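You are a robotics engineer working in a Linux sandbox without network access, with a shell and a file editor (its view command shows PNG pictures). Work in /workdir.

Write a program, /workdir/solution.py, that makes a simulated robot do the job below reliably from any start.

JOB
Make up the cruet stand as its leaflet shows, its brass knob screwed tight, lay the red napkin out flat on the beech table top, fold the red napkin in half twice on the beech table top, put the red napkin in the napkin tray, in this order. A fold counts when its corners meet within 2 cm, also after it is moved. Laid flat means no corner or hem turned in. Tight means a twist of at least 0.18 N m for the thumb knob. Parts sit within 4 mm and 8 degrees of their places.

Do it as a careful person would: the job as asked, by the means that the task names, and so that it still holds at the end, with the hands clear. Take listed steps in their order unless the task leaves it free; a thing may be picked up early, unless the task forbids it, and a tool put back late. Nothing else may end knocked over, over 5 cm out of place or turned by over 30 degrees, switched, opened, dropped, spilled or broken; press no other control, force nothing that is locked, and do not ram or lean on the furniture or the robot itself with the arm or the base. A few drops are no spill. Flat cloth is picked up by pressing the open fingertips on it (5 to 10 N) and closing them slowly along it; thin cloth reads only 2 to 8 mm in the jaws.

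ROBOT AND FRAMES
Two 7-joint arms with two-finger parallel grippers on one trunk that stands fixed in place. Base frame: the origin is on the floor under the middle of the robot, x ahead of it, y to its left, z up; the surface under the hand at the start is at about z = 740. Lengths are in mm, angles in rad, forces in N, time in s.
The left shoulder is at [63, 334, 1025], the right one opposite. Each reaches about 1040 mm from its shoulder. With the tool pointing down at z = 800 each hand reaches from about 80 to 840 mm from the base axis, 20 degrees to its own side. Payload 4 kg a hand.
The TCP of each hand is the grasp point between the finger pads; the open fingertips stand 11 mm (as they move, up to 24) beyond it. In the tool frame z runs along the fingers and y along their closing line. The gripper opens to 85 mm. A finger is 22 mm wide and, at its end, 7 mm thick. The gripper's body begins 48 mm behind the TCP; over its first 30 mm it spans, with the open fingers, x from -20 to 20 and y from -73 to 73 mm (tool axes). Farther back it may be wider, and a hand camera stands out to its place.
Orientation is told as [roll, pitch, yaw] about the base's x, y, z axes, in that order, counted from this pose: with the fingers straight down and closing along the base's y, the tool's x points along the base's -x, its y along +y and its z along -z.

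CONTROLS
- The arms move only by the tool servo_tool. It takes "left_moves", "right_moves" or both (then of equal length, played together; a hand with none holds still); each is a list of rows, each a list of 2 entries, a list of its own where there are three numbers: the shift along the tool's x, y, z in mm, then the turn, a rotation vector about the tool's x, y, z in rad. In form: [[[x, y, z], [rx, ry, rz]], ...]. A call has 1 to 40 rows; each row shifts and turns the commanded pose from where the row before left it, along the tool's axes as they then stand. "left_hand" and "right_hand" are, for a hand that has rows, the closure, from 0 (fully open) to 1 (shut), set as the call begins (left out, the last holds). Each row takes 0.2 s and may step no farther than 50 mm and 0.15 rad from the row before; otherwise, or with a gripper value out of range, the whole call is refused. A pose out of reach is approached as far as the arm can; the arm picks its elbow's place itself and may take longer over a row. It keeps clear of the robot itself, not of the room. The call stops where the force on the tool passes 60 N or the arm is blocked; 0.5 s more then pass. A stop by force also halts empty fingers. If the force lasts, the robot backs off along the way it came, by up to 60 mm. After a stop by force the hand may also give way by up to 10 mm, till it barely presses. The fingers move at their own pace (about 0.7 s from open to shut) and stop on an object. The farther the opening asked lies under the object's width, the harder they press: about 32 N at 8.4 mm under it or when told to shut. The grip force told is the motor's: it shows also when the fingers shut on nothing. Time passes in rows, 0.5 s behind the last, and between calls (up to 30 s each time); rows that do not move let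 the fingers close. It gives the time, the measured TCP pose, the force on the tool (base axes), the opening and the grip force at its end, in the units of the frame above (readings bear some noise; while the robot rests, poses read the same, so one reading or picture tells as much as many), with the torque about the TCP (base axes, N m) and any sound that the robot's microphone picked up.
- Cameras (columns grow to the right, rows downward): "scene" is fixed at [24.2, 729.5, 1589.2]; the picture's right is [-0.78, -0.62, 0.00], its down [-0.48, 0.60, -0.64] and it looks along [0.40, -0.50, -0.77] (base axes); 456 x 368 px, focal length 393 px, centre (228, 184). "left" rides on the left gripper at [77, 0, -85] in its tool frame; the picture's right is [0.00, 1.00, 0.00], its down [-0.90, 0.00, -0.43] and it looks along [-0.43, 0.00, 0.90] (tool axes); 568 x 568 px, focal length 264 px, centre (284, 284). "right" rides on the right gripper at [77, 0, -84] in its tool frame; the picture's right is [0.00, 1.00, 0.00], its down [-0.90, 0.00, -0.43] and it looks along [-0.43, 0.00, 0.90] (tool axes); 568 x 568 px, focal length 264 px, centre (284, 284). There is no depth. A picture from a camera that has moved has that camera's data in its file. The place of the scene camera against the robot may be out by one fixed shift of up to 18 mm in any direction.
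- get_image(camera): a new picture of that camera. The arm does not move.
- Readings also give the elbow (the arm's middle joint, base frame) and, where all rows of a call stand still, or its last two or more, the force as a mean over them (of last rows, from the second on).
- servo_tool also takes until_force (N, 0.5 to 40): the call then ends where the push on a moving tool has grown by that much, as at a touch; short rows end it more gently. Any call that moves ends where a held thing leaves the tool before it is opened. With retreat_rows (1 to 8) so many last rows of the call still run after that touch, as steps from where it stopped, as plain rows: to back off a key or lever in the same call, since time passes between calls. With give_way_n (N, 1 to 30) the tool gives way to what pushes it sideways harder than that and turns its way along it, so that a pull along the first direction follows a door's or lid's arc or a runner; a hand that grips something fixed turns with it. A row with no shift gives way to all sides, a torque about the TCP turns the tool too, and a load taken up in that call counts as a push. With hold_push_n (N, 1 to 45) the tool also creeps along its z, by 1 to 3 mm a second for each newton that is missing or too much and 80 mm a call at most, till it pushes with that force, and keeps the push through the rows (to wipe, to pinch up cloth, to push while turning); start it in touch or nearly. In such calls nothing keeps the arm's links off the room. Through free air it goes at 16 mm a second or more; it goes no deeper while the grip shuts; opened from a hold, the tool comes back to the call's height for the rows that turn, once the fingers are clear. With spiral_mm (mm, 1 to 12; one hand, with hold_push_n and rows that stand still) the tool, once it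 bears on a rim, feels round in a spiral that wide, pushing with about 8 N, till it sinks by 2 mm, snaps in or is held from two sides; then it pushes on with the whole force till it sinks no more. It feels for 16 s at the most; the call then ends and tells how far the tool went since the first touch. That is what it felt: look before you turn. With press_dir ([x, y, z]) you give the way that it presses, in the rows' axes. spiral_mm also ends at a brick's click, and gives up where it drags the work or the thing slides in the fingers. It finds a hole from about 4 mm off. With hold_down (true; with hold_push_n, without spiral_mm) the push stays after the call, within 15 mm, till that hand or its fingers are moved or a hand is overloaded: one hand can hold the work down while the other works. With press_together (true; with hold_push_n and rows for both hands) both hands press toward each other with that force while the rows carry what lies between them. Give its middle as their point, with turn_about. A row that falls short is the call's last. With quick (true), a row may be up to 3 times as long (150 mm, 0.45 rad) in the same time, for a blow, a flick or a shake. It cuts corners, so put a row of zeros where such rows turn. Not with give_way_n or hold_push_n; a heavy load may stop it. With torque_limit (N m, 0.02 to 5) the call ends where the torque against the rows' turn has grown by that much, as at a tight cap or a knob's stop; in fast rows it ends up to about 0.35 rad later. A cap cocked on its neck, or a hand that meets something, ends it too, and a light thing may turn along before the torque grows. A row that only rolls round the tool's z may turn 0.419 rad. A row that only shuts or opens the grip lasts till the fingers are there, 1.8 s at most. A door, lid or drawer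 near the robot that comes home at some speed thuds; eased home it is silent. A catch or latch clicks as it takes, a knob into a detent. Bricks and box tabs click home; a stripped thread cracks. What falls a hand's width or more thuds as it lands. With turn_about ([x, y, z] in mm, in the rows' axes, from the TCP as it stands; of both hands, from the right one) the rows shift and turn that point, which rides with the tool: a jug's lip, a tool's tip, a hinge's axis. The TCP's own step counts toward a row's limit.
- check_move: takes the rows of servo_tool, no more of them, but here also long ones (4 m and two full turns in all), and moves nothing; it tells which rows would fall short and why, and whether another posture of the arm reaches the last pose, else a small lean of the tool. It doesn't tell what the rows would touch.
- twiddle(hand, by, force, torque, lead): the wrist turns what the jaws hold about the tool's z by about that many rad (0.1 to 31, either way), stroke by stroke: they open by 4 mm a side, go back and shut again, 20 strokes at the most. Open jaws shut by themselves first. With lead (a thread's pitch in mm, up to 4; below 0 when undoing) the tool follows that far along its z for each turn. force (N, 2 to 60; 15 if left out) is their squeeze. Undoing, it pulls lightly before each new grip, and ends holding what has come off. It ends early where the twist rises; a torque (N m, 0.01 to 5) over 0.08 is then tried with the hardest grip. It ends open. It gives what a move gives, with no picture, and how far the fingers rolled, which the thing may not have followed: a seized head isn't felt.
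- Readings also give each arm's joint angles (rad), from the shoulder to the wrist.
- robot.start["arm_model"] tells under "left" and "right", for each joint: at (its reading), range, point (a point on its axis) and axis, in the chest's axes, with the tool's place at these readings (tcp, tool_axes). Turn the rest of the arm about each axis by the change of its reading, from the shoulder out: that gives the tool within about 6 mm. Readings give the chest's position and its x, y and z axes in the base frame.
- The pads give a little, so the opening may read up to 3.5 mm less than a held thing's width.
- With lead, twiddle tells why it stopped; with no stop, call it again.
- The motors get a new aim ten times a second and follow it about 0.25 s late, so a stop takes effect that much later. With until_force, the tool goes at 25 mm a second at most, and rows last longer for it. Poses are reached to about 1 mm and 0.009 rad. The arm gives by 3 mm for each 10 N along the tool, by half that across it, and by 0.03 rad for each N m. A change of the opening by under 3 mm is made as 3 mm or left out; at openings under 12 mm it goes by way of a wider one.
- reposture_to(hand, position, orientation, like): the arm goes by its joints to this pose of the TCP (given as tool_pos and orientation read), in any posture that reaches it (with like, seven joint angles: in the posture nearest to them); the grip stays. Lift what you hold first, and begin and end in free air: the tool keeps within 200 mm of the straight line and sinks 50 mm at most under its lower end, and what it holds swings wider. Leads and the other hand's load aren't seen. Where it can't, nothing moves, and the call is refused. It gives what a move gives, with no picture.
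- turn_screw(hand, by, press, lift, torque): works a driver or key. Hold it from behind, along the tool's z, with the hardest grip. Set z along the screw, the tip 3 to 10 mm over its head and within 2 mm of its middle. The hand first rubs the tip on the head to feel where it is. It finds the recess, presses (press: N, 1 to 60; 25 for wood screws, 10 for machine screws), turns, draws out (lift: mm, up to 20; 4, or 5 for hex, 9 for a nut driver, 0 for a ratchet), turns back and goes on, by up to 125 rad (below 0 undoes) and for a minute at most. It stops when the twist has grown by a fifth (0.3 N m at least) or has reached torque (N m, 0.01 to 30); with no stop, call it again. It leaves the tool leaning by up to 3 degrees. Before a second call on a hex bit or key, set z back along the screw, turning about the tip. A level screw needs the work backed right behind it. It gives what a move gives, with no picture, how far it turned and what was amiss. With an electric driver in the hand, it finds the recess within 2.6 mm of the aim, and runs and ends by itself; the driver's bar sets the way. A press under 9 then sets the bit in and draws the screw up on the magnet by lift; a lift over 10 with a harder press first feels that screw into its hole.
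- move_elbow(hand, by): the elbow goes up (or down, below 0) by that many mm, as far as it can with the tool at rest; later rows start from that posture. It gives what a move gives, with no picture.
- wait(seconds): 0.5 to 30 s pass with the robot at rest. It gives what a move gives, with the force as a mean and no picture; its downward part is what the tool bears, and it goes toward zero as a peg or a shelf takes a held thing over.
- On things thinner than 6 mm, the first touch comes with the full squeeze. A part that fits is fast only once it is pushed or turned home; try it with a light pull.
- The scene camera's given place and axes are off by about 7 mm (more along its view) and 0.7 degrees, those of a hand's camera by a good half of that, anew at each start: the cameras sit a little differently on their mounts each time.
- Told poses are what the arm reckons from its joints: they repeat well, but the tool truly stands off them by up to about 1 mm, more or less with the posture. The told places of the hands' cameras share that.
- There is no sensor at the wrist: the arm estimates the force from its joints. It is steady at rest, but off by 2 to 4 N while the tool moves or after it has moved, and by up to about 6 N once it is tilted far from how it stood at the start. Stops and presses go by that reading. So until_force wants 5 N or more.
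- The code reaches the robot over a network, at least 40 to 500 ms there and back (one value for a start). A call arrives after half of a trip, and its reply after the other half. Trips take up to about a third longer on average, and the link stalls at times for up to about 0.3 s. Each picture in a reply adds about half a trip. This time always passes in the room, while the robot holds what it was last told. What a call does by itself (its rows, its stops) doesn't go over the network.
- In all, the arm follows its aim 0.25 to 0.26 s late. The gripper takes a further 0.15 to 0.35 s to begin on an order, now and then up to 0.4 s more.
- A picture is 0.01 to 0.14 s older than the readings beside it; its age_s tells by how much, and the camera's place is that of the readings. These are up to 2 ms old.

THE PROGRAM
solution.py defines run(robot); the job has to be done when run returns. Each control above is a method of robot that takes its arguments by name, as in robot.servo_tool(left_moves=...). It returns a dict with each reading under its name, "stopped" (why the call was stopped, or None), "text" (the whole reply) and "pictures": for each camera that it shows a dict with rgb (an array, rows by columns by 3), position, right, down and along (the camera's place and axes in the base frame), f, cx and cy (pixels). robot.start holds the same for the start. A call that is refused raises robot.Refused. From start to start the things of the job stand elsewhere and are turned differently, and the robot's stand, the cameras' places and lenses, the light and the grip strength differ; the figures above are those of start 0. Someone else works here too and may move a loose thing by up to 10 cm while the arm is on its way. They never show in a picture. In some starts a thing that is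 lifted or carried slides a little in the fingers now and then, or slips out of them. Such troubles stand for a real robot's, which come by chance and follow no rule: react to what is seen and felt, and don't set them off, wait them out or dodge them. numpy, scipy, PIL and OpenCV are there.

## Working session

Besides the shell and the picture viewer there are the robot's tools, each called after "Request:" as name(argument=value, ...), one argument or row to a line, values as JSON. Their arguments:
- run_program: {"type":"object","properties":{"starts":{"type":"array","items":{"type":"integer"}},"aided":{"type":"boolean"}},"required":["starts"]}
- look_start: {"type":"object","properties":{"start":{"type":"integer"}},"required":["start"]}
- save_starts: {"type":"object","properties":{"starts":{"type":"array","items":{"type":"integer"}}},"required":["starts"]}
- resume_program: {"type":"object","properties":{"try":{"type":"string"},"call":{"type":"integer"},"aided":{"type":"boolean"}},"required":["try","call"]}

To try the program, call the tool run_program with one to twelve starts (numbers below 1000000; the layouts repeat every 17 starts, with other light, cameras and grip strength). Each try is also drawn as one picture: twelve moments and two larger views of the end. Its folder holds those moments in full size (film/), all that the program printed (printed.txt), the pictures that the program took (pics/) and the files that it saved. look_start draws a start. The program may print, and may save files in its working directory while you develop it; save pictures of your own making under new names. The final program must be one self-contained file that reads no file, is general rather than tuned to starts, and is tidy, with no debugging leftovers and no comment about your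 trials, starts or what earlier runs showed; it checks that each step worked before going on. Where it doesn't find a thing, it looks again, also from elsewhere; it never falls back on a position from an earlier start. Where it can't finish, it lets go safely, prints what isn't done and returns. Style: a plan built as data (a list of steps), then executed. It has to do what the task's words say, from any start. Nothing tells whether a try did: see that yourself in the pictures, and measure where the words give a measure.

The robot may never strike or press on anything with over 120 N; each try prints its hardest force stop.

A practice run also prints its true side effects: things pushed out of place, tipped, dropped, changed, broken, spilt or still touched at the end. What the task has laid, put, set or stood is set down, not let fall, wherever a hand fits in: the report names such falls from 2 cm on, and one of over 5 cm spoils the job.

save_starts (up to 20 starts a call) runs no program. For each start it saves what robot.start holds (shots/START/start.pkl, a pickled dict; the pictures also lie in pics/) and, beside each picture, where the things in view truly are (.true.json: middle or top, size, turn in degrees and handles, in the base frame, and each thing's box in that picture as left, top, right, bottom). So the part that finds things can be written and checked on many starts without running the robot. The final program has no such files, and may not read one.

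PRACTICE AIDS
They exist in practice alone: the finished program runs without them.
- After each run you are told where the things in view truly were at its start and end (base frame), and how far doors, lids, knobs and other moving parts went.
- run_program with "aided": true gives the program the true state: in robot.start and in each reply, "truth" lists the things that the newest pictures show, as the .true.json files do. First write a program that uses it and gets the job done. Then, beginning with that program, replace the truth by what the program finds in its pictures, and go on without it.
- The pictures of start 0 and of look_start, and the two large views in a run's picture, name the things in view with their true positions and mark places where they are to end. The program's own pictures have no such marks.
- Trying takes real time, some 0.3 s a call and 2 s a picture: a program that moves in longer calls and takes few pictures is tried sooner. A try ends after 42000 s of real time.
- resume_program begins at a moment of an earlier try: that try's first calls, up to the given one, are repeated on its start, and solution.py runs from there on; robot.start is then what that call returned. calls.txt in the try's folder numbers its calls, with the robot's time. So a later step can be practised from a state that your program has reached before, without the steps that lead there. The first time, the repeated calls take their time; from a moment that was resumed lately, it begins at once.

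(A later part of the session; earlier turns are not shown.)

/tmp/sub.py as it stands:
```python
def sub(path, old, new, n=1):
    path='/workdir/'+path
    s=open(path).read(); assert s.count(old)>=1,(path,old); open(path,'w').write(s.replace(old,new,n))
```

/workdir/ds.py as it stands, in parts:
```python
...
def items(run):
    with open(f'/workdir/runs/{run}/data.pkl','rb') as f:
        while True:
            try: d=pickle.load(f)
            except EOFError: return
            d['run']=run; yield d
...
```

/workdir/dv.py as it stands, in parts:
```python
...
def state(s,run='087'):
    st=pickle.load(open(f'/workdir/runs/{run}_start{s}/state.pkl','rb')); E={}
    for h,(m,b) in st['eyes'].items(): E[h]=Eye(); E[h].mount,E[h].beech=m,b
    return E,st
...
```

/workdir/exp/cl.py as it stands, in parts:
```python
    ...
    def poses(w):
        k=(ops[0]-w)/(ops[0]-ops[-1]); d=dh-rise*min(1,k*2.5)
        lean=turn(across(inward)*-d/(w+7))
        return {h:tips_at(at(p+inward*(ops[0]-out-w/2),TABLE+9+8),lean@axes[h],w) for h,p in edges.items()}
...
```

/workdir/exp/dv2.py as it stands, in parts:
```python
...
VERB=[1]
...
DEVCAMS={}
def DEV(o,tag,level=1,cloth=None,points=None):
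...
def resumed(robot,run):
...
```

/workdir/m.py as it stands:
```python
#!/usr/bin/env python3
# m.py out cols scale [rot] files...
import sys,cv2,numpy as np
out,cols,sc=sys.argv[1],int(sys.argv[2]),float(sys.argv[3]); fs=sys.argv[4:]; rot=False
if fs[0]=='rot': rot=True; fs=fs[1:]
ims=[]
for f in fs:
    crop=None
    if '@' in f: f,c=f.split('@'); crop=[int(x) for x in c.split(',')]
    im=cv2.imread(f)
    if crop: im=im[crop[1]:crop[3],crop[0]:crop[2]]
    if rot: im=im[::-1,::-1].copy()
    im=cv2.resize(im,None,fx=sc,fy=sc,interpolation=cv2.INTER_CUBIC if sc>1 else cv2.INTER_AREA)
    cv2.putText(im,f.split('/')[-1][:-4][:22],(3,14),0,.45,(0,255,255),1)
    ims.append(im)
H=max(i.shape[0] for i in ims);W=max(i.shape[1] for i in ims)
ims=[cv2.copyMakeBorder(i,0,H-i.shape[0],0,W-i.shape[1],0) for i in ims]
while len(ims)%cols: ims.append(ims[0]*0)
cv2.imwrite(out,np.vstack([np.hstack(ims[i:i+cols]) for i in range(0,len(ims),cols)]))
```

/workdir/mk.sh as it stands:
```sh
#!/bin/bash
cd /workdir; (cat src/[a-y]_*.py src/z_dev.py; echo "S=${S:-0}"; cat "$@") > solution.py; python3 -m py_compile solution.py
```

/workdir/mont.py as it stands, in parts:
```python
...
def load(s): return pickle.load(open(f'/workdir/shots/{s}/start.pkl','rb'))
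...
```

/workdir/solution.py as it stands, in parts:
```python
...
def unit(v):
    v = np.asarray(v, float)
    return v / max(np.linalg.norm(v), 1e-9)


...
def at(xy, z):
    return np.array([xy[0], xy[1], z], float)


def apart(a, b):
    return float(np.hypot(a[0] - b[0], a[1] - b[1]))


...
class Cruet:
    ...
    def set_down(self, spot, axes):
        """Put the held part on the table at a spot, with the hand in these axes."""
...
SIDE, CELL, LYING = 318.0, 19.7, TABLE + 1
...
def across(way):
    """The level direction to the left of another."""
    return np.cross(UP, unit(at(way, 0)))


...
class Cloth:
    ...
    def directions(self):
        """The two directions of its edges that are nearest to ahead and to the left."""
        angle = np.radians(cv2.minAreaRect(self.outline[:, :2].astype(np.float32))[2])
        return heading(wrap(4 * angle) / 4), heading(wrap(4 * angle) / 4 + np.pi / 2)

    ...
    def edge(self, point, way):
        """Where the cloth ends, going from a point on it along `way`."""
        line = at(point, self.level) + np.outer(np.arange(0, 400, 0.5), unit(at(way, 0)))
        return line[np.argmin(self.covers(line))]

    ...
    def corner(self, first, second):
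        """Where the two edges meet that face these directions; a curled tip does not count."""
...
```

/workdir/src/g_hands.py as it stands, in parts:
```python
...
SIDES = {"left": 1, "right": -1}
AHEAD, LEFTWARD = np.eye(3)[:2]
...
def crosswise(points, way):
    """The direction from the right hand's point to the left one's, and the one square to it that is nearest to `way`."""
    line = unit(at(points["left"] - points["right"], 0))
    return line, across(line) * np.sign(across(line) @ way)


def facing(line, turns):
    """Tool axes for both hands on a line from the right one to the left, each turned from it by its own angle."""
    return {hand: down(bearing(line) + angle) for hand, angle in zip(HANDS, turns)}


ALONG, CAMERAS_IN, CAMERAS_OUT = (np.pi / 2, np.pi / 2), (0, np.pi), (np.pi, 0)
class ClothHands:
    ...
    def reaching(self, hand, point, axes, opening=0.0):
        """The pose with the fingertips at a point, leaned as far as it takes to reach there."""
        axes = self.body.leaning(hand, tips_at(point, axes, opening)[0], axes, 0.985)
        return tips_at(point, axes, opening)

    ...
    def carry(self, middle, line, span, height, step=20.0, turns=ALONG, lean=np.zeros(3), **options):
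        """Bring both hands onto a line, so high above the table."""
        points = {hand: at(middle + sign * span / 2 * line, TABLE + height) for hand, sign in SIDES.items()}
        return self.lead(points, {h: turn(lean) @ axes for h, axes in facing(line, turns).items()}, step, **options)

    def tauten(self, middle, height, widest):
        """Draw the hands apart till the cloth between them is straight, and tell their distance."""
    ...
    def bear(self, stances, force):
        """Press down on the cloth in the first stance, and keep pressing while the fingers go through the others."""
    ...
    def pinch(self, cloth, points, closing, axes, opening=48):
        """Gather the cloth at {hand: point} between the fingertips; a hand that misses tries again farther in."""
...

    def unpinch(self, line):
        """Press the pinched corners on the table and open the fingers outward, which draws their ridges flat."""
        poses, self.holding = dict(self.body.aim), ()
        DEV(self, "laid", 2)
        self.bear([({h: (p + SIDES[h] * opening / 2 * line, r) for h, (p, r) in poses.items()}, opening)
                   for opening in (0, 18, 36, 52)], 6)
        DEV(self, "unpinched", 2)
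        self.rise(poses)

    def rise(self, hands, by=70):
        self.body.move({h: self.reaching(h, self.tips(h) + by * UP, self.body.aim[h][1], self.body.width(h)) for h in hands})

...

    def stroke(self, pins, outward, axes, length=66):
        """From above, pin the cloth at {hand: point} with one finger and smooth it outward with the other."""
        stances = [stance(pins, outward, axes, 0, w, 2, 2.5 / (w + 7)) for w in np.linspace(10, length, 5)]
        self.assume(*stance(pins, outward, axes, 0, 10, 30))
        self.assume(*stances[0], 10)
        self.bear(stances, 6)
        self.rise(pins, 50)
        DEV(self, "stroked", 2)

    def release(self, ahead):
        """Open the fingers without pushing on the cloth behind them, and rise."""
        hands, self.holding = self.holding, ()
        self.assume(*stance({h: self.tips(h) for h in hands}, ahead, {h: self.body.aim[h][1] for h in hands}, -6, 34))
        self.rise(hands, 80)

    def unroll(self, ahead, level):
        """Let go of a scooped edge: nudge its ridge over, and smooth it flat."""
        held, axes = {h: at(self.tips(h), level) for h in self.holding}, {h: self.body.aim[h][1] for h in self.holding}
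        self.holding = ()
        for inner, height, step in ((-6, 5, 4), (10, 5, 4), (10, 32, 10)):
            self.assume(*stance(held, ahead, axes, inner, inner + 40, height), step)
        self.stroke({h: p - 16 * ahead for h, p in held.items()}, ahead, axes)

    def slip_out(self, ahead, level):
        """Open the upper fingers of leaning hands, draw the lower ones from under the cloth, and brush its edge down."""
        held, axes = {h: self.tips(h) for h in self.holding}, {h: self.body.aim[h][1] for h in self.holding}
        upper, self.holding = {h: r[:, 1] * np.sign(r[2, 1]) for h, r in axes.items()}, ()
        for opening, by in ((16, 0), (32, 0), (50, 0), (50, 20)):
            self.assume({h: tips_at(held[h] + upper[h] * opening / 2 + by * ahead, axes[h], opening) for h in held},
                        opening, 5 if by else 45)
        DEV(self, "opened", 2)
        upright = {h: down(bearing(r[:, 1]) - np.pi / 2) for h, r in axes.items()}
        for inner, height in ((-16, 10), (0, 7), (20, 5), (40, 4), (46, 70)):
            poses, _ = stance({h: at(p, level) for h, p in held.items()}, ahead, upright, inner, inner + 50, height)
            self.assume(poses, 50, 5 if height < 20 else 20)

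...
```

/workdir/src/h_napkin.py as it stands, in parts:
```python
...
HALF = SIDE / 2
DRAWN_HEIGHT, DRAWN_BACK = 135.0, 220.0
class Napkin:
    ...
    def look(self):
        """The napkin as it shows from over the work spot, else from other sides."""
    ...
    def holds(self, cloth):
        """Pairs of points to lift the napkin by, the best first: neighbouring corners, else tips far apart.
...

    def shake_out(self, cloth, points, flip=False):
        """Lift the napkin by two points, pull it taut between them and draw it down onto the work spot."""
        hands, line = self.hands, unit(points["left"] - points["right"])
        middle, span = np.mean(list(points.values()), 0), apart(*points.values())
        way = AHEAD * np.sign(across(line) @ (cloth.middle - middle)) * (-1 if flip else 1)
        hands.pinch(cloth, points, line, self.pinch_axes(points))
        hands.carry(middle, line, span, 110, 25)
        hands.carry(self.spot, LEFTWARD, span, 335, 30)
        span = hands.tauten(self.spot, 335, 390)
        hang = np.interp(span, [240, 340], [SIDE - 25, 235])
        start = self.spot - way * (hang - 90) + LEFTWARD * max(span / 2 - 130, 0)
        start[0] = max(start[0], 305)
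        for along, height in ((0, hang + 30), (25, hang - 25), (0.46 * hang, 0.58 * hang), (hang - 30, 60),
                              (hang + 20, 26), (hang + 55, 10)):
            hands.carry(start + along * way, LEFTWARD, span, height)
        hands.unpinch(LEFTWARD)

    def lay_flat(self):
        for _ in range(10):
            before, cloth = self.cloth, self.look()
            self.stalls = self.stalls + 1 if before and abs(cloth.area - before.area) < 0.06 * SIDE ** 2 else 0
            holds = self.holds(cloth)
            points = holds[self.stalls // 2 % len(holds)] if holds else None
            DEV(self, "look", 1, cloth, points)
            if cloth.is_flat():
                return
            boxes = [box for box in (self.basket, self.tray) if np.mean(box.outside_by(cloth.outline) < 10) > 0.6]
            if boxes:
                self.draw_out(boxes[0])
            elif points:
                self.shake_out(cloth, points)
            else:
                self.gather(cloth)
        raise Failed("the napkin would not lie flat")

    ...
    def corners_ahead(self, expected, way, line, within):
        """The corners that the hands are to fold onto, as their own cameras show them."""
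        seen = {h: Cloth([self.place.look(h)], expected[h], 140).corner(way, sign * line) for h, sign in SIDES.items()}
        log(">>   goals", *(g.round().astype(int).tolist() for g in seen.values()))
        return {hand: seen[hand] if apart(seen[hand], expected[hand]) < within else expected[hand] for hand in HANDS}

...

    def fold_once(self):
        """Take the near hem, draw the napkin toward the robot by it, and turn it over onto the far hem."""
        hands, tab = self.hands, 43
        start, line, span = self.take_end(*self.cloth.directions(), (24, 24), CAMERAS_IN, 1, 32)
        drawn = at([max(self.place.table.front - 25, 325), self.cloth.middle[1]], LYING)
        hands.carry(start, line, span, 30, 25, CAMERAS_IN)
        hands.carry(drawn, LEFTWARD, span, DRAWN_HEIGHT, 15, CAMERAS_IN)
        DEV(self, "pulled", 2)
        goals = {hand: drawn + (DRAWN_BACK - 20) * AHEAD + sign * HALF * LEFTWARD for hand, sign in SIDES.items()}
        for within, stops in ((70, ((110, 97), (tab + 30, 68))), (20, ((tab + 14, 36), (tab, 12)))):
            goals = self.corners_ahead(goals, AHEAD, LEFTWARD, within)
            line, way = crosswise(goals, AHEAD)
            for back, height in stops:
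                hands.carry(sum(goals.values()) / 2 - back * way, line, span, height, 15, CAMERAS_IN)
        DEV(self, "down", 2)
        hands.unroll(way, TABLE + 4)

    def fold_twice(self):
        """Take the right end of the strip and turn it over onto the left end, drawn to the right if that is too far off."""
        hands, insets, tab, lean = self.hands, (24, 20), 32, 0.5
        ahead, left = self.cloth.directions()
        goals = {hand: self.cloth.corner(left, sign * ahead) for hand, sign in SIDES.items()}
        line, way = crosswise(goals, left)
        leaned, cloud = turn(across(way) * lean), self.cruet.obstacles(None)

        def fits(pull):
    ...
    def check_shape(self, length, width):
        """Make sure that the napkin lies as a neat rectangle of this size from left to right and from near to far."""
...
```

```bash
cd /workdir; cat gl.sh mm.sh f2.py dv.py; ./gl.sh 129 | head -40; ls runs/129*/; python3 - <<'E'
import pickle,glob
f=open(glob.glob('/workdir/runs/123*/data.pkl')[0],'rb')
L=[]
while True:
    try: L.append(pickle.load(f))
    except EOFError: break
print([t for t in L[-1]['truth'] if t['name']=='red napkin'])
E
```

```text
#!/bin/bash
# gl.sh RUNPREFIX [pattern]: the marked lines of the logs
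for d in /workdir/runs/$1*; do echo "## $(basename $d)"; grep -h "${2:-^>>\|^!!}" $d/log.txt | sed 's/, /,/g' | cut -c1-${3:-190}; done
#!/bin/bash
# mm.sh RUN cols scale [name filter]: montage, hand pictures cropped
cd /workdir; rm -f v/a.png; python3 m.py v/a.png ${2:-4} ${3:-0.8} $(for f in runs/$1*/s[0-9]*$4*.png; do case $f in *[lr].png) echo $f@84,100,484,500;; *) echo $f;; esac; done)
import re,sys,glob,pickle,numpy as np
def recs(d):
    out={}
    with open(d+'/data.pkl','rb') as f:
        while True:
            try: r=pickle.load(f)
            except EOFError: break
            n=[t for t in (r['truth'] or []) if t['name']=='red napkin' and 'own_corners' in t]
            if n: out[r['n']]=np.array(n[0]['own_corners'])
    return out
I=lambda v:','.join(str(int(round(x))) for x in v)
if __name__=='__main__':
  for d in sorted(glob.glob(f'runs/{sys.argv[1]}*')):
    L=open(d+'/log.txt').read().split('\n'); R=None; order=None
    for l in L:
        m=re.match(r'>> +(\w+) +(?:call |#)(\d+)',l)
        if not m: continue
        tag,n=m[1],int(m[2])
        if tag=='strip':
            R=R or recs(d); k=re.findall(r' (\d)(\d) \[',l)
            order=[int(k[0][0]),int(k[0][1]),int(k[1][1]),int(k[1][0])] if len(k)==2 else None
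            if order: print('##',d[5:])
        if tag=='look': order=None
        if order and tag in('strip','scooped','pulled','down','opened','packet','stowed'):
            C=R[max(i for i in R if i<=n)][order]; t=re.findall(r'\(\[(.*?)\], ([\d.]+)\)',l)
            tip=np.array(eval(t[0][0])) if t else None
            print(f'{tag:8s} A',I(C[0]),' B-A',I(C[1]-C[0]),' C-A',I(C[2]-C[0]),' D-A',I(C[3]-C[0]),' C-D',I(C[2]-C[3]),*([' D-tip',I(C[3]-tip),'w',t[0][1],t[1][1]] if t else []))
"""offline: exec the sources, load the hand views of a run"""
import glob,pickle,cv2,numpy as np,re
exec(''.join(open(f).read() for f in sorted(glob.glob('/workdir/src/[a-y]_*.py'))))
def records(run):
    with open(glob.glob(f'/workdir/runs/{run}*/data.pkl')[0] if '_' not in run else f'/workdir/runs/{run}/data.pkl','rb') as f:
        while True:
            try: yield pickle.load(f)
            except EOFError: return
def eyes(s):
    E={}
    st=pickle.load(open(f'/workdir/shots/{s}/start.pkl','rb'))
    for h in HANDS:
        E[h]=Eye(); ax=Rotation.from_euler('xyz',st[h+'_orientation']).as_matrix()@TOOL_DOWN
        calibrate(E[h],[View(st['pictures'][h],E[h],(np.array(st[h+'_tool_pos']),ax),85)])
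    return E
def view(r,E):
    p=dict(r['pic']); p['rgb']=cv2.imdecode(p['png'],1); h=r['cam']; n=r['now']
    v=View(p,E[h],(np.array(n[h+'_tool_pos']),Rotation.from_euler('xyz',n[h+'_orientation']).as_matrix()@TOOL_DOWN),n[h+'_grip_width']); v.rgb=p['rgb']; v.n=r['n']; v.cam=h
    t=[t for t in r['truth'] or [] if t['name']=='red napkin']; v.C=np.array(t[0]['own_corners']) if t else None; v.open=t[0].get('lies_open') if t else None
    return v
def views(run,s=0):
    E=eyes(s); return [view(r,E) for r in records(run) if r['cam']!='scene']
def top(v,pts):
    px=v.project(pts).astype(np.float32); return cv2.remap(v.rgb,px[...,0],px[...,1],cv2.INTER_LINEAR)
def up(im): return np.ascontiguousarray(im[::-1,::-1])
def state(s,run='087'):
    st=pickle.load(open(f'/workdir/runs/{run}_start{s}/state.pkl','rb')); E={}
    for h,(m,b) in st['eyes'].items(): E[h]=Eye(); E[h].mount,E[h].beech=m,b
    return E,st
def rsurvey(s):
    E,st=state(s); return [view(r,E) for r in records(f'087_start{s}') if r['tag']=='rsurvey'],st
## 129_start4
>>   same 0.73 0.00
>>   pinched  #16 [[310,225,741],[333,-89,741],[622,-55,740],[618,205,741]] tips [([613,190,742],2.0),([624,-38,742],2.0)]
>>   taut231  #21 [[441,223,793],[450,-84,813],[478,-56,1068],[482,193,1059]] tips [([480,191,1075],2.0),([481,-40,1074],2.0)]
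>>   pulled   #28 [[563,222,744],[528,-92,743],[382,-37,858],[388,191,860]] tips [([385,188,875],2.0),([385,-38,875],1.7)]
>>   goals [556,221,741] [531,-92,741]
>>   way      #32 [[564,221,744],[528,-92,743],[419,-36,838],[441,189,839]] tips [([439,187,855],2.0),([421,-40,855],1.7)]
>>   way      #34 [[564,221,744],[528,-92,743],[465,-37,796],[489,185,797]] tips [([486,183,812],2.0),([468,-43,812],1.7)]
>>   goals [568,224,741] [530,-91,741]
>>   way      #38 03 [565,221,743] [-23,-37,18] 12 [528,-92,743] [-20,54,17] tips [([539,182,776],2.0),([511,-44,776],1.7)]
>>   way      #40 03 [568,220,743] [-2,-36,6] 12 [528,-92,743] [4,52,5] tips [([562,181,765],2.0),([534,-46,764],1.7)]
>>   way      #42 30 [558,190,742] [6,32,3] 21 [514,-35,741] [14,-57,2] tips [([550,179,749],2.0),([523,-40,750],1.7)]
>>   laid     #44 30 [558,190,742] [6,32,2] 21 [515,-35,741] [13,-57,2] tips [([550,179,749],2.0),([523,-40,750],1.7)]
>>   unpinched #49 03 [564,225,742] [-4,0,0] 21 [521,-33,741] [7,-60,2] tips [([553,206,742],52.8),([520,-67,743],52.5)]
>> strip call 55 t 968.9 open 0.49 area 0.455 03 [565,225,741] [-3,-1,1] 21 [534,-33,741] [-5,-60,1]
>>   size [323. 159.] 0.91
calls.txt
data.pkl
film
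film.png
log.txt
pics
printed.txt
s01_pulledl.png
s02_pulledr.png
s03_laidl.png
s04_laidr.png
s05_strip.png
solution.py
state.pkl
[{'name': 'red napkin', 'centre': [418.0, -314.0, 752.0], 'corners': [[487.0, -382.0, 757.0], [496.0, -236.0, 748.0], [339.0, -247.0, 750.0], [344.0, -382.0, 760.0]], 'top_z': 777.0, 'own_corners': [[496.0, -236.0, 748.0], [494.0, -240.0, 749.0], [496.0, -258.0, 760.0], [485.0, -244.0, 746.0]], 'lies_open': 0.24}]
```

```bash
cd /workdir; cp src/h_napkin.py exp/old_napkin3.txt; cp src/g_hands.py exp/old_hands3.txt
python3 - <<'E'
exec(open('/tmp/sub.py').read())
g='/workdir/src/g_hands.py'; h='/workdir/src/h_napkin.py'
s=open(g).read()
a=s.index('    def unpinch(self, line):'); b=s.index('    def rise(self')
s=s[:a]+'''    def set_down(self, middle, way, span):
        """Land two pinched corners moving inward, so that their tips trail out; then press and open outward."""
        line = across(way) * np.sign(across(way)[1])
        for beyond, height, wider in ((12, 28, 4), (5, 18, -14), (0, 9, -30)):
            self.carry(middle + beyond * way, line, span + wider, height, 6)
        poses, self.holding = dict(self.body.aim), ()
        DEV(self, "laid", 2)
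        self.bear([({h: (p + SIDES[h] * (out + opening / 2) * line, r) for h, (p, r) in poses.items()}, opening)
                   for out, opening in ((0, 0), (12, 0), (14, 18), (14, 36), (14, 52))], 6)
        DEV(self, "unpinched", 2)
        self.rise(poses)

'''+s[b:]
a=s.index('    def stroke(self'); b=s.index('    def release(self')
s=s[:a]+s[b:]
a=s.index('    def unroll(self'); b=s.index('    def slip_out(self')
s=s[:a]+s[b:]
open(g,'w').write(s)
s=open(h).read()
a=s.index('    def fold_once(self):'); b=s.index('    def fold_twice(self')
s=s[:a]+'''    def fold_once(self):
        """Hang the napkin by its far corners, lay its lower half toward the robot and bring the upper half back over it."""
        hands, cloth, tab = self.hands, self.cloth, 13
        ahead, left = cloth.directions()
        corners = {hand: cloth.corner(ahead, sign * left) for hand, sign in SIDES.items()}
        line, outward = crosswise(corners, ahead)
        points = {h: cloth.edge(corners[h] - 35 * sign * line - 25 * outward, outward) - 10 * outward for h, sign in SIDES.items()}
        span = self.hang(cloth, points, 270)
        drawn = at([max(self.place.table.front + 35, 385), self.spot[1]], LYING)
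        for along, height in ((325, 292), (245, 255), (150, 170), (85, DRAWN_HEIGHT), (0, DRAWN_HEIGHT)):
            hands.carry(drawn + along * AHEAD, LEFTWARD, span, height)
        DEV(self, "pulled", 2)
        goals = {hand: drawn + 160 * AHEAD + sign * HALF * LEFTWARD for hand, sign in SIDES.items()}
        goals = self.corners_ahead(goals, AHEAD, LEFTWARD, 70)
        line, way = crosswise(goals, AHEAD)
        for back, height in ((115, 115), (tab + 55, 72)):
            hands.carry(sum(goals.values()) / 2 - back * way, line, span, height, 15)
        goals = self.corners_ahead(goals, AHEAD, LEFTWARD, 20)
        line, way = crosswise(goals, AHEAD)
        hands.carry(sum(goals.values()) / 2 - (tab + 12) * way, line, span, 38, 15)
        hands.set_down(sum(goals.values()) / 2 - tab * way, way, span)

'''+s[b:]
a=s.index('    def shake_out(self'); b=s.index('    def lay_flat(self')
s=s[:a]+'''    def hang(self, cloth, points, widest):
        """Lift the napkin by two points and pull it taut between them over the work spot; tells the hands' distance."""
        hands, line = self.hands, unit(points["left"] - points["right"])
        middle, span = np.mean(list(points.values()), 0), apart(*points.values())
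        axes = {hand: hands.reaching(hand, points[hand], r, 48)[1] for hand, r in facing(line, ALONG).items()}
        hands.pinch(cloth, points, line, axes)
        DEV(self, "pinched", 2)
        hands.carry(middle, line, span, 110, 25)
        hands.carry(self.spot, LEFTWARD, span - 15, 335, 30)
        return hands.tauten(self.spot, 335, widest)

    def shake_out(self, cloth, points):
        """Hang the napkin by two points and draw it down onto the work spot."""
        hands, line = self.hands, unit(points["left"] - points["right"])
        way = AHEAD * np.sign(across(line) @ (cloth.middle - points["left"]))
        span = self.hang(cloth, points, 390)
        hang = np.interp(span, [240, 340], [SIDE - 25, 235])
        start = self.spot - way * (hang - 90) + LEFTWARD * max(span / 2 - 130, 0)
        start[0] = max(start[0], 305)
        for along, height in ((0, hang + 10), (70, hang - 38), (0.55 * hang, 0.52 * hang), (hang - 20, 60), (hang + 25, 32)):
            hands.carry(start + along * way, LEFTWARD, span, height)
        hands.set_down(start + (hang + 40) * way, way, span)

'''+s[b:]
open(h,'w').write(s)
E
cat > exp/m1.py <<'E'
VERB[0]=2
def run(robot):
    nk,b=resumed(robot,'094')
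    DEVCAMS.update(laid='lr')
    nk.look(); nk.fold_once(); nk.check_shape(SIDE,HALF)
    for i in range(2):
        cl=nk.look(); h=nk.holds(cl)[0]; DEV(nk,'look',1,cl,h); nk.shake_out(cl,h)
    cl=nk.look(); DEV(nk,'look',1,cl)
E
S=4 ./mk.sh exp/dv2.py exp/m1.py; tail -c 600 runs/129*/solution.py
```

```text
gn in SIDES.items()}
    for within, stops in ((70, ((115, 115, 0), (tab + 55, 72, 0))), (20, ((tab + 12, 36, 0), (tab - over, 24, 4), (tab, 9, -4)))):
        goals = self.corners_ahead(goals, AHEAD, LEFTWARD, within)
        line, way = crosswise(goals, AHEAD)
        for back, height, wider in stops:
            hands.carry(sum(goals.values()) / 2 - back * way, line, span + wider, height, 15)
            DEV(self,'way',2)
    hands.unpinch(line)
VERB[0]=2
DEVCAMS.update(pulled='lr',laid='lr')
def run(robot):
    nk,b=resumed(robot,'094'); nk.look()
    fold_s(nk); nk.check_shape(SIDE,HALF)
```

Request:
resume_program(
  try="096_start4",
  call=429,
  aided=true,
)

```text
start 4: the program ran to its end; ended at 1110 s after 140 calls; force stops 0; side effects: none; picture: runs/130_start4/film.png
truly, at the start (base frame, mm): cruet stand middle [565.0, 253.0, 803.0], turned -69.0 degrees; handle post middle [419.0, 491.0, 796.0], turned -93.0 degrees; salt shaker middle [400.0, 207.0, 778.0], turned 45.0 degrees; pepper shaker middle [279.0, 488.0, 778.0], turned 118.0 degrees; sesame oil cruet middle [468.0, 397.0, 784.0], turned -160.0 degrees; rice vinegar cruet middle [373.0, 306.0, 784.0], turned 91.0 degrees; thumb knob middle [346.0, 537.0, 756.0], turned 165.0 degrees; red napkin middle [661.0, -243.0, 770.0], its own corners [[610.0, -124.0, 759.0], [573.0, -307.0, 756.0], [730.0, -357.0, 757.0], [742.0, -178.0, 757.0]], 32% lying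 open; beech table top top [598.0, 50.0, 740.0], turned -90.0 degrees; napkin tray top [408.0, -270.0, 745.0], turned -90.0 degrees; linen basket middle [659.0, -244.0, 758.0], turned -95.0 degrees; peg board middle [389.0, 492.0, 755.0], turned -93.0 degrees; napkin tray middle [408.0, -270.0, 754.0], turned -90.0 degrees; leaflet middle [800.0, 292.0, 873.0], turned -86.0 degrees
truly, at the end (base frame, mm): cruet stand middle [563.0, 441.0, 803.0], turned -69.0 degrees; handle post middle [562.0, 441.0, 810.0], turned -75.0 degrees; salt shaker middle [512.0, 462.0, 790.0], turned 30.0 degrees; pepper shaker middle [540.0, 390.0, 790.0], turned -159.0 degrees; sesame oil cruet middle [584.0, 491.0, 796.0], turned 87.0 degrees; rice vinegar cruet middle [614.0, 418.0, 796.0], turned -120.0 degrees; thumb knob middle [563.0, 441.0, 865.0], turned 165.0 degrees; red napkin middle [601.0, -127.0, 758.0], its own corners [[602.0, 89.0, 741.0], [483.0, -139.0, 741.0], [596.0, -313.0, 760.0], [640.0, -81.0, 741.0]], 50% lying open; beech table top top [598.0, 50.0, 740.0], turned -90.0 degrees; napkin tray top [408.0, -270.0, 745.0], turned -90.0 degrees; linen basket middle [657.0, -244.0, 758.0], turned -94.0 degrees; peg board middle [389.0, 492.0, 755.0], turned -92.0 degrees; napkin tray middle [408.0, -270.0, 754.0], turned -90.0 degrees
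```

```bash
cd /workdir; ./gl.sh 130 | grep -v same; ./mm.sh 130 5 0.7
```

```text
## 130_start4
>>   pinched  #16 [[311,223,741],[334,-90,741],[626,-56,740],[619,203,741]] tips [([614,189,742],2.0),([624,-40,742],2.0)]
>>   taut231  #21 [[450,220,790],[461,-84,811],[470,-52,1056],[482,193,1059]] tips [([480,190,1075],2.0),([480,-41,1076],1.7)]
>>   pulled   #27 [[565,219,748],[531,-93,743],[375,-48,856],[386,191,860]] tips [([384,187,875],2.0),([386,-37,875],1.7)]
>>   goals [555,219,741] [534,-93,741]
>>   goals [570,222,741] [533,-93,741]
>>   laid     #39 30 [558,173,741] [7,47,4] 12 [532,-92,742] [-7,44,0] tips [([549,163,749],2.0),([528,-30,749],1.7)]
>>   unpinched #45 03 [566,220,742] [-3,1,0] 12 [530,-94,743] [-7,6,0] tips [([554,201,743],51.9),([522,-71,742],51.9)]
>> strip call 51 t 972.9 open 0.48 area 0.44 03 [566,220,741] [-3,2,0] 12 [530,-94,741] [-4,7,1]
>>   size [326. 154.] 0.88
>> look call 54 t 974.7 open 0.48 area 0.438 03 [566,220,741] [-3,2,0] 12 [530,-94,741] [-4,7,1]
>>   pinched  #66 03 [565,193,740] [-4,0,1] 12 [530,-90,742] [1,27,0] tips [([551,180,742],2.3),([527,-46,743],2.0)]
>>   taut229  #71 [[497,196,1062],[524,51,855],[486,-54,1066],[490,202,1064]] tips [([482,190,1074],2.3),([482,-39,1073],2.0)]
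>>   laid     #81 [[654,173,741],[572,42,741],[641,-36,741],[646,184,741]] tips [([637,170,749],2.3),([638,-21,749],2.0)]
>>   unpinched #87 [[655,188,740],[572,42,741],[641,-90,740],[646,230,741]] tips [([638,210,742],52.5),([637,-61,742],51.9)]
>> look call 93 t 1036.7 open 0.51 area 0.471 [[656,190,741],[572,43,741],[642,-88,743],[648,228,741]]
>>   missed right
>>   pinched  #111 [[659,200,741],[573,45,742],[633,-57,754],[654,211,741]] tips [([540,204,744],6.7),([618,-43,743],2.0)]
>>   taut262  #116 [[523,257,938],[469,-7,835],[499,-80,1066],[504,186,983]] tips [([478,203,1074],2.0),([482,-59,1075],2.0)]
>>   laid     #126 [[517,291,741],[394,-1,741],[651,-57,750],[587,190,745]] tips [([630,187,749],2.0),([630,-36,750],2.0)]
>>   unpinched #132 [[502,296,746],[393,0,741],[651,-117,744],[584,180,747]] tips [([630,227,743],51.9),([629,-75,742],52.8)]
>> look call 140 t 1109.6 open 0.5 area 0.487 [[602,89,741],[483,-139,741],[596,-313,760],[640,-81,741]]
```

View /workdir/v/a.png

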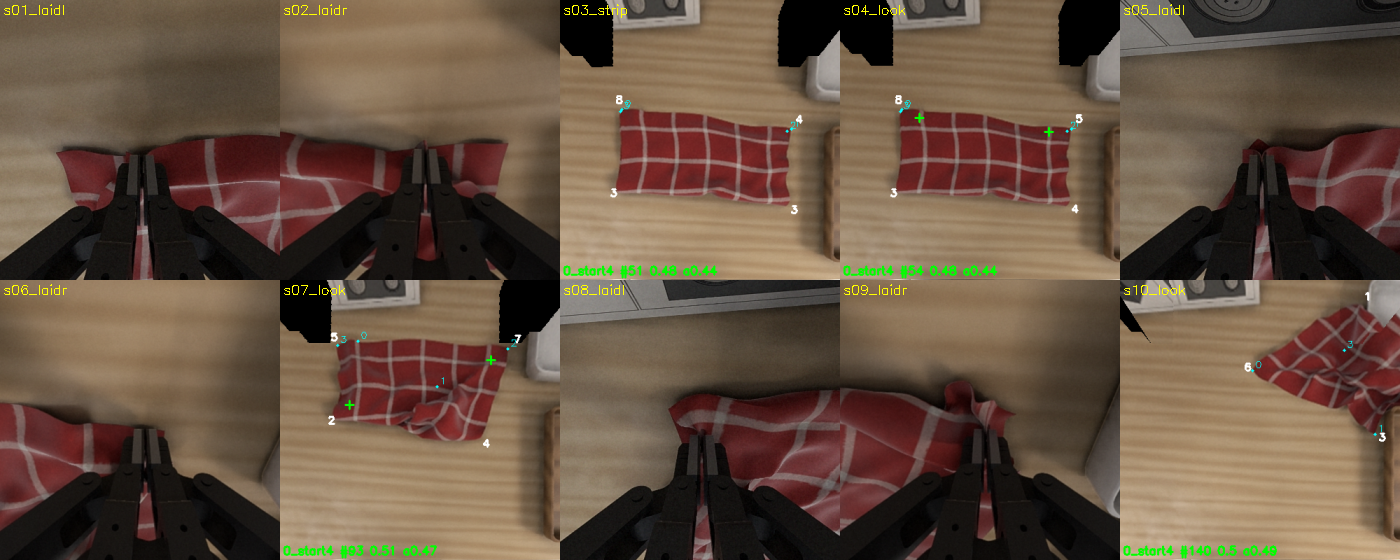

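```bash
cd /workdir; sed -n '/^#126 /,$p' runs/130*/log.txt | cut -c1-260; ls runs/130*/film
```

```text
#126   pic right [[517.0, 291.0, 741.0], [394.0, -1.0, 741.0], [651.0, -57.0, 750.0], [587.0, 190.0, 745.0]] 0.68
>>   laid     #126 [[517, 291, 741], [394, -1, 741], [651, -57, 750], [587, 190, 745]] tips [([630, 187, 749], 2.0), ([630, -36, 750], 2.0)]
#127 1089.2 servo L7 [630.5, 186.8, 771.8] [0.0, 0.0, -3.14] q[1.3, -0.3, 0.9, -0.0] F[1, 1, 6] w2.0 g24.8 R7 [631.1, -35.6, 766.1] [0.0, 0.0, 3.14] q[1.0, -0.1, 1.1, -0.4] F[-3, -3, 8] w2.0 g24.9  [7s] 
#128 1090.3 servo L3 [629.3, 197.1, 771.8] [0.0, 0.0, -3.14] q[1.3, -0.3, 0.9, -0.0] F[2, 0, 5] w2.0 g24.9 R3 [630.3, -47.5, 766.1] [-0.01, 0.0, -3.14] q[1.1, -0.1, 1.0, -0.4] F[1, 2, 4] w2.0 g24.8  [5s] 
#129 1091.5 servo L3 [629.8, 211.5, 769.9] [-0.0, -0.0, 3.14] q[1.3, -0.3, 0.9, 0.0] F[2, 2, 1] w17.7 g0.1 R3 [630.1, -61.6, 765.9] [0.0, 0.0, -3.14] q[1.1, -0.1, 1.0, -0.4] F[1, 1, 5] w17.7 g0.1  [4s] 
#130 1092.6 servo L3 [630.1, 219.6, 765.7] [-0.0, -0.0, 3.14] q[1.3, -0.3, 0.9, 0.0] F[2, 2, 4] w36.0 g0.2 R3 [630.0, -70.5, 764.4] [0.01, -0.0, 3.14] q[1.1, -0.1, 1.0, -0.4] F[0, -3, 4] w36.8 g0.3  [3s] 
#131 1093.8 servo L3 [629.6, 226.6, 763.0] [-0.0, 0.0, 3.14] q[1.3, -0.3, 0.9, 0.0] F[2, 1, 3] w51.9 g0.3 R3 [628.7, -75.5, 761.5] [-0.0, 0.0, 3.14] q[1.1, -0.1, 1.0, -0.4] F[-1, 2, 3] w52.8 g0.1  [3s] 
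#132   pic scene [[502.0, 296.0, 746.0], [393.0, 0.0, 741.0], [651.0, -117.0, 744.0], [584.0, 180.0, 747.0]] 0.71
>>   unpinched #132 [[502, 296, 746], [393, 0, 741], [651, -117, 744], [584, 180, 747]] tips [([630, 227, 743], 51.9), ([629, -75, 742], 52.8)]
#133 1095.0 servo L2 [630.1, 227.9, 833.0] [0.0, 0.0, 3.14] q[1.3, -0.3, 1.0, 0.0] F[2, 1, 1] w51.9 g0.1 R2 [628.0, -76.0, 829.6] [-0.0, -0.0, 3.14] q[1.1, -0.1, 1.1, -0.4] F[0, 0, -3] w51.9 g0.0  [3s] 
#134 1096.7 servo L2 [630.2, 248.0, 908.3] [0.0, 0.0, 3.14] q[1.2, -0.2, 1.2, 0.0] F[2, 2, 1] w51.9 g0.0 R2 [628.4, -96.2, 907.3] [-0.0, -0.0, 3.14] q[1.0, -0.0, 1.3, -0.4] F[-1, -2, -1] w51.9 g0.2  [4s] 
#135 1098.0 servo L4 [630.3, 377.9, 947.9] [0.0, 0.0, 3.14] q[1.2, -0.2, 1.3, 0.2] F[-1, 2, 2] w51.9 g0.0 R4 [628.4, -225.4, 949.7] [-0.0, -0.0, 3.14] q[1.1, -0.0, 1.3, -0.2] F[-1, -1, -1] w51.9 g0.1  [3s] 
#136 1102.4 servo L19 [399.8, 419.5, 1080.1] [0.0, -0.0, 0.6] q[1.6, 0.0, 1.4, 2.8] F[2, 2, 1] w84.7 g0.0  [8s] 
#137 1107.5 servo R23 [480.6, 75.1, 1040.2] [-0.0, 0.0, 0.0] q[0.8, 0.4, 1.6, 2.1] F[1, -2, -1] w84.7 g0.1  [6s] 
#138   pic right [[602.0, 89.0, 741.0], [483.0, -139.0, 741.0], [596.0, -313.0, 760.0], [640.0, -81.0, 741.0]] 0.5
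#139 1109.6 servo R6 [600.8, -144.6, 1060.1] [0.0, -0.2, 0.0] q[1.2, 0.5, 1.4, 2.5] F[-2, 1, 0] w84.7 g0.1  [1s] 
#140   pic right [[602.0, 89.0, 741.0], [483.0, -139.0, 741.0], [596.0, -313.0, 760.0], [640.0, -81.0, 741.0]] 0.5
>> look call 140 t 1109.6 open 0.5 area 0.487 [[602, 89, 741], [483, -139, 741], [596, -313, 760], [640, -81, 741]]
00_894s.png
01_926s.png
02_933s.png
03_943s.png
04_959s.png
05_997s.png
06_1003s.png
07_1024s.png
08_1067s.png
09_1074s.png
10_1094s.png
11_1110s.png
```

```bash
cd /workdir; for s in 39 47; do echo "== $s"; grep -n -B7 -A1 '^!! FAILED fold the napkin in half again' runs/124_start$s/log.txt | grep -v ' pic ' | cut -c1-520 | head -12; done; grep -h '^>>   pull ' runs/124*/log.txt; python3 - <<'E'
import pickle,glob
for d in sorted(glob.glob('/workdir/runs/124*/state.pkl')):
    s=pickle.load(open(d,'rb')); print(d[18:-10],'front',round(s['table']['front']),'left',round(s['table']['left']),'spot',s['spot'].round(),'stand',s['stand'][0].round(),'boxes',[(b[0][:2].round(),round(b[1],2)) for b in s['boxes']])
E
```

```text
== 39
542->>   size [322. 157.] 0.91
543->> == check the first fold: True call 491 real 25 min
544-== STEP fold the napkin in half again 491
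545->>   pull 110.0 230.04363783551287
546-#492 1065.1 servo R6 [365.4, -78.7, 903.5] [0.03, -0.0, 0.06] q[1.9, 0.4, 0.9, 2.1] F[2, 1, 1] w49.2 g0.0  [2s] 
547-#493 1069.7 servo L19 [569.7, -67.4, 904.0] [-0.03, 0.0, -3.09] q[0.8, -0.3, 1.4, -0.6] F[1, 1, 0] w49.2 g0.2  [3s] 
548-#494 1070.9 servo L2 [528.6, -70.6, 846.6] [-0.03, 0.01, -3.09] q[1.1, -0.3, 1.2, -0.6] F[0, 1, 1] w49.2 g0.1 R2 [415.2, -75.0, 833.5] [0.03, 0.0, 0.06] q[1.8, 0.5, 0.8, 2.1] F[0, 0, 0] w49.2 g0.1  [1s] {'left hand out of reach, approached as far as the arm can': 'row 2 (row 2: the arm would meet the other arm; short by 15.0 mm and 0.0 rad)'}
549:!! FAILED fold the napkin in half again 494 the left hand cannot reach [521. -70. 834.]
550-#495 1072.3 servo L3 [528.8, -70.2, 845.7] [-0.03, 0.0, -3.09] q[1.1, -0.3, 1.2, -0.6] F[0, 1, 1] w49.2 g0.1 R3 [415.6, -76.2, 833.7] [0.03, -0.0, 0.06] q[1.8, 0.5, 0.8, 2.1] F[0, 0, 0] w49.2 g0.0  [1s] 
--
589-#526 1133.1 servo L1 [518.8, -47.1, 766.9] [0.0, 0.0, -3.1] q[1.3, -0.2, 0.9, -0.6] F[3, 2, 1] w5.2 g5.4  [4s] 
590-#527 1138.8 servo L1 [518.8, -47.1, 766.9] [0.0, 0.0, -3.1] q[1.3, -0.2, 0.9, -0.6] F[3, 2, 1] w5.2 g5.0  [23s] 
== 47
831-#742 1578.5 servo R1 [445.2, 125.4, 767.1] [-0.01, -0.0, 0.13] q[1.2, 0.5, 1.0, 2.1] F[-26, -3, 2] w4.3 g0.2  [6s] 
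832-#743 1579.9 servo R1 [445.4, 125.1, 767.4] [-0.0, -0.0, 0.13] q[1.2, 0.5, 1.0, 2.1] F[-27, -2, 1] w2.3 g28.8  [7s] 
835->>   scooped  #745 01 [554, 413, 744] [-18, -2, 1] 32 [535, 135, 755] [40, 3, 18] tips [([548, 137, 743], 2.0), ([446, 125, 743], 2.3)]
836-#746 1582.0 servo L2 [548.1, 137.3, 793.6] [0.0, -0.02, -3.01] q[1.5, -0.1, 0.8, -0.4] F[29, 2, -4] w2.0 g28.8 R2 [445.4, 125.0, 793.6] [0.0, -0.01, 0.13] q[1.2, 0.5, 1.0, 2.1] F[-29, -2, 1] w2.3 g29.0  [8s] 
837-#747 1585.9 servo L17 [579.2, -34.5, 881.9] [-0.03, -0.02, -3.0] q[0.9, -0.1, 1.4, -0.7] F[0, 0, -1] w2.0 g28.7 R17 [479.8, -58.7, 882.6] [-0.02, -0.03, 0.14] q[1.6, 0.5, 1.0, 2.3] F[0, 1, 0] w2.3 g28.6 stopped in row 16 (right hand): the arm was blocked (hand on the other arm) [20s] {'the left forearm leant on something, up to 49 N': '', 'hardest press of base, trunk or arm so far': '36 N', 'stops so far': '1'}
838:!! FAILED fold the napkin in half again 747 stopped in row 16 (right hand): the arm was blocked (hand on the other arm); the commanded pose is now the measured one
839-#748 1587.3 servo L3 [579.5, -34.7, 883.5] [-0.02, -0.02, -3.0] q[0.9, -0.1, 1.4, -0.7] F[0, -2, 0] w2.0 g28.6 R3 [479.8, -58.4, 882.9] [-0.02, -0.02, 0.14] q[1.6, 0.5, 1.0, 2.3] F[0, 1, -1] w2.3 g29.0  [7s] {'hardest press of base, trunk or arm so far': '36 N', 'stops so far': '1'}
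>>   pull 170.0 273.3370563800601
>>   pull 180.0 262.55502819510383
>>   pull 200.0 228.84486008893873
>>   pull 110.0 230.04363783551287
>>   pull 110.0 230.27896803664794
>>   pull 140.0 204.55145823434373
>>   pull 50.0 245.59514352820017
>>   pull 100.0 182.37621304900347
>>   pull 280.0 305.28895311481335
start11 front 250 left 495 spot [480. 105. 741.] stand [611. 393. 766.] boxes [(array([ 412., -317.]), np.float64(-0.0)), (array([ 721., -231.]), np.float64(-0.22))]
start15 front 300 left 545 spot [480. 155. 741.] stand [670. 445. 766.] boxes [(array([ 464., -274.]), np.float64(0.01)), (array([ 726., -159.]), np.float64(0.33))]
start2 front 300 left 595 spot [480. 180. 741.] stand [600. 496. 766.] boxes [(array([ 462., -216.]), np.float64(0.0)), (array([ 776., -152.]), np.float64(0.09))]
start34 front 300 left 595 spot [480. 135. 741.] stand [630. 495. 766.] boxes [(array([ 451., -226.]), np.float64(-0.0)), (array([ 765., -214.]), np.float64(-0.36))]
start39 front 305 left 495 spot [485.  90. 741.] stand [666. 396. 766.] boxes [(array([ 455., -322.]), np.float64(-0.0)), (array([ 753., -269.]), np.float64(-0.37))]
start42 front 395 left 495 spot [575.  60. 741.] stand [726. 396. 766.] boxes [(array([ 563., -325.]), np.float64(-0.0)), (array([ 843., -281.]), np.float64(0.57))]
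start43 front 350 left 445 spot [530.  30. 741.] stand [711. 344. 766.] boxes [(array([ 514., -371.]), np.float64(-0.0)), (array([ 863., -359.]), np.float64(0.58))]
start46 front 250 left 495 spot [480.  40. 741.] stand [609. 395. 766.] boxes [(array([ 401., -322.]), np.float64(-0.0)), (array([ 720., -310.]), np.float64(-0.44))]
start47 front 350 left 595 spot [530. 225. 741.] stand [710. 496. 766.] boxes [(array([ 506., -220.]), np.float64(-0.01)), (array([ 766., -116.]), np.float64(-0.25))]
```

```bash
cd /workdir; python3 f2.py 124 | cut -c1-130; python3 f2.py 117
```

```text
## 124_start11
strip    A 592,255,744  B-A -31,7,12  C-A -22,-298,2  D-A -59,-310,-3  C-D 37,12,5
scooped  A 593,254,744  B-A -31,6,12  C-A -36,-251,7  D-A -71,-306,-3  C-D 35,55,10  D-tip -23,-54,-1 w 2.0 2.8
pulled   A 610,65,744  B-A -29,10,11  C-A -59,-189,139  D-A -214,-174,8  C-D 155,-15,131  D-tip -143,13,-122 w 2.0 2.0
down     A 610,66,745  B-A -28,8,11  C-A -19,-21,21  D-A -189,-97,8  C-D 170,76,13  D-tip -157,-75,-5 w 2.0 2.0
opened   A 610,66,744  B-A -25,11,10  C-A -19,7,37  D-A -190,-100,4  C-D 171,107,33  D-tip -158,-75,-21 w 50.0 50.0
packet   A 610,67,743  B-A -13,13,6  C-A 3,17,3  D-A -191,-88,10  C-D 194,105,-7
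scooped  A 600,79,744  B-A -17,11,7  C-A 0,17,2  D-A -154,-107,11  C-D 154,124,-9  D-tip 46,-448,-313 w 85.2 4.0
stowed   A 500,-242,747  B-A -18,-1,11  C-A 3,6,3  D-A -143,-140,12  C-D 146,146,-9
## 124_start15
strip    A 538,306,742  B-A 20,-9,11  C-A -52,-313,1  D-A 8,-312,0  C-D -60,-1,1
scooped  A 539,304,742  B-A 20,-7,12  C-A -66,-297,30  D-A 9,-269,-1  C-D -75,-28,31  D-tip 23,1,-3 w 2.3 2.6
pulled   A 569,107,742  B-A 19,-10,11  C-A -100,-214,161  D-A -23,-200,128  C-D -77,-14,33  D-tip 24,-1,-3 w 2.3 2.6
down     A 567,113,742  B-A 27,-9,0  C-A -134,-73,9  D-A 15,-39,14  C-D -149,-34,-5  D-tip 24,-4,-3 w 2.3 2.6
opened   A 566,114,742  B-A 27,-8,0  C-A -133,-76,10  D-A 10,-25,32  C-D -143,-51,-22  D-tip 19,13,2 w 50.5 49.5
packet   A 566,114,742  B-A 27,-8,0  C-A -133,-76,10  D-A 20,3,6  C-D -153,-79,4
scooped  A 565,115,742  B-A 28,-7,-1  C-A -132,-76,9  D-A 25,-12,3  C-D -157,-64,6  D-tip 191,-317,-324 w 85.1 5.3
stowed   A 549,-235,746  B-A 20,-2,14  C-A -146,-56,14  D-A 17,-1,6  C-D -163,-55,8
## 124_start2
strip    A 532,336,741  B-A 20,-6,10  C-A 28,-313,16  D-A 29,-307,0  C-D -1,-6,16
scooped  A 531,334,741  B-A 19,-5,9  C-A 11,-273,7  D-A 18,-272,7  C-D -7,-1,0  D-tip 10,1,5 w 2.3 12.5
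pulled   A 575,125,741  B-A 29,-10,2  C-A -15,-209,138  D-A -8,-208,138  C-D -7,-1,0  D-tip 10,0,5 w 2.3 12.5
down     A 574,127,741  B-A 30,-8,1  C-A 6,-36,22  D-A 14,-37,21  C-D -8,1,1  D-tip 10,2,4 w 2.3 12.5
opened   A 574,127,741  B-A 30,-8,4  C-A 10,-31,26  D-A 14,-30,16  C-D -4,-1,10  D-tip 10,11,-12 w 50.5 50.5
packet   A 576,130,741  B-A 29,-10,1  C-A 18,-3,14  D-A 18,-7,6  C-D 0,4,8
scooped  A 581,124,741  B-A 27,-9,0  C-A 15,2,13  D-A 16,-4,5  C-D -1,6,8  D-tip 198,-300,-321 w 85.3 11.3
stowed   A 526,-149,746  B-A 26,-7,0  C-A 13,2,15  D-A 11,-7,9  C-D 2,9,6
## 124_start39
strip    A 543,225,741  B-A -38,1,10  C-A -47,-311,10  D-A 3,-312,1  C-D -50,1,9
## 124_start39
strip    A 543,225,741  B-A -38,1,10  C-A -47,-311,10  D-A 3,-312,1  C-D -50,1,9
scooped  A 543,225,741  B-A -36,-7,9  C-A -37,-274,13  D-A -1,-276,1  C-D -36,2,12  D-tip 23,-4,-1 w 5.2 11.1
## 124_start42
strip    A 610,207,741  B-A 17,-23,3  C-A -29,-306,11  D-A -7,-316,1  C-D -22,10,10
scooped  A 611,206,741  B-A 16,-20,4  C-A -27,-275,29  D-A -10,-277,15  C-D -17,2,14  D-tip 15,-4,12 w 6.6 2.3
pulled   A 597,41,741  B-A 11,-21,4  C-A -60,-194,164  D-A -42,-197,141  C-D -18,3,23  D-tip 16,-3,7 w 2.7 2.3
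down     A 597,42,741  B-A 12,-18,6  C-A -28,-14,44  D-A -14,-29,24  C-D -14,15,20  D-tip 16,-1,7 w 2.7 2.3
opened   A 597,41,741  B-A 12,-17,6  C-A -73,0,24  D-A -26,-56,18  C-D -47,56,6  D-tip 5,-27,-11 w 49.5 50.3
packet   A 598,41,741  B-A 11,-18,6  C-A -24,34,2  D-A -7,16,4  C-D -17,18,-2
scooped  A 597,42,741  B-A 10,-16,6  C-A -27,30,2  D-A -5,6,3  C-D -22,24,-1  D-tip 191,-372,-326 w 85.0 3.9
stowed   A 623,-275,746  B-A 16,-7,6  C-A -33,20,2  D-A -3,4,4  C-D -30,16,-2
## 124_start43
strip    A 545,196,741  B-A -18,4,9  C-A -2,-308,13  D-A -16,-305,2  C-D 14,-3,11
scooped  A 544,193,741  B-A -16,1,8  C-A -2,-263,10  D-A -25,-265,2  C-D 23,2,8  D-tip 2,0,0 w 2.9 2.9
pulled   A 563,137,741  B-A -17,-1,8  C-A 10,-202,143  D-A -13,-204,135  C-D 23,2,8  D-tip 2,0,1 w 2.9 2.9
down     A 559,145,741  B-A -15,0,7  C-A 13,-29,25  D-A -9,-37,19  C-D 22,8,6  D-tip 3,1,2 w 2.9 2.9
opened   A 560,145,741  B-A -16,0,6  C-A 17,-32,27  D-A -9,-37,20  C-D 26,5,7  D-tip 2,4,-9 w 49.6 49.6
packet   A 561,145,741  B-A -15,1,1  C-A 18,12,6  D-A -13,1,19  C-D 31,11,-13
scooped  A 557,143,741  B-A -18,3,0  C-A 15,17,6  D-A -16,5,18  C-D 31,12,-12  D-tip 140,-272,-310 w 85.3 9.9
stowed   A 591,-312,746  B-A -19,8,0  C-A 11,23,4  D-A -21,17,15  C-D 32,6,-11
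## 124_start46
strip    A 581,181,741  B-A -60,0,18  C-A -80,-307,13  D-A -46,-306,2  C-D -34,-1,11
scooped  A 581,180,742  B-A -60,-1,18  C-A -70,-270,16  D-A -48,-273,-1  C-D -22,3,17  D-tip 19,-3,-2 w 3.1 2.4
pulled   A 580,71,743  B-A -60,1,15  C-A -81,-204,147  D-A -59,-211,129  C-D -22,7,18  D-tip 18,-7,-3 w 3.1 2.4
down     A 581,72,743  B-A -65,8,2  C-A -31,-18,28  D-A -11,-32,13  C-D -20,14,15  D-tip 19,-6,-1 w 3.1 2.4
opened   A 581,72,743  B-A -65,8,-1  C-A -31,-9,27  D-A -10,-25,23  C-D -21,16,4  D-tip 19,3,-4 w 50.4 50.4
packet   A 581,72,741  B-A -65,9,1  C-A -20,12,0  D-A 1,2,6  C-D -21,10,-6
scooped  A 584,70,742  B-A -70,14,-1  C-A -21,14,-1  D-A 2,5,6  C-D -23,9,-7  D-tip 186,-344,-320 w 85.0 10.5
stowed   A 498,-268,747  B-A -72,3,0  C-A -26,12,-1  D-A -6,9,7  C-D -20,3,-8
## 124_start47
strip    A 556,416,744  B-A -18,-2,0  C-A 13,-314,9  D-A 25,-307,4  C-D -12,-7,5
scooped  A 554,413,744  B-A -18,-2,1  C-A -19,-278,11  D-A 21,-275,29  C-D -40,-3,-18  D-tip 27,1,30 w 2.0 2.3
```

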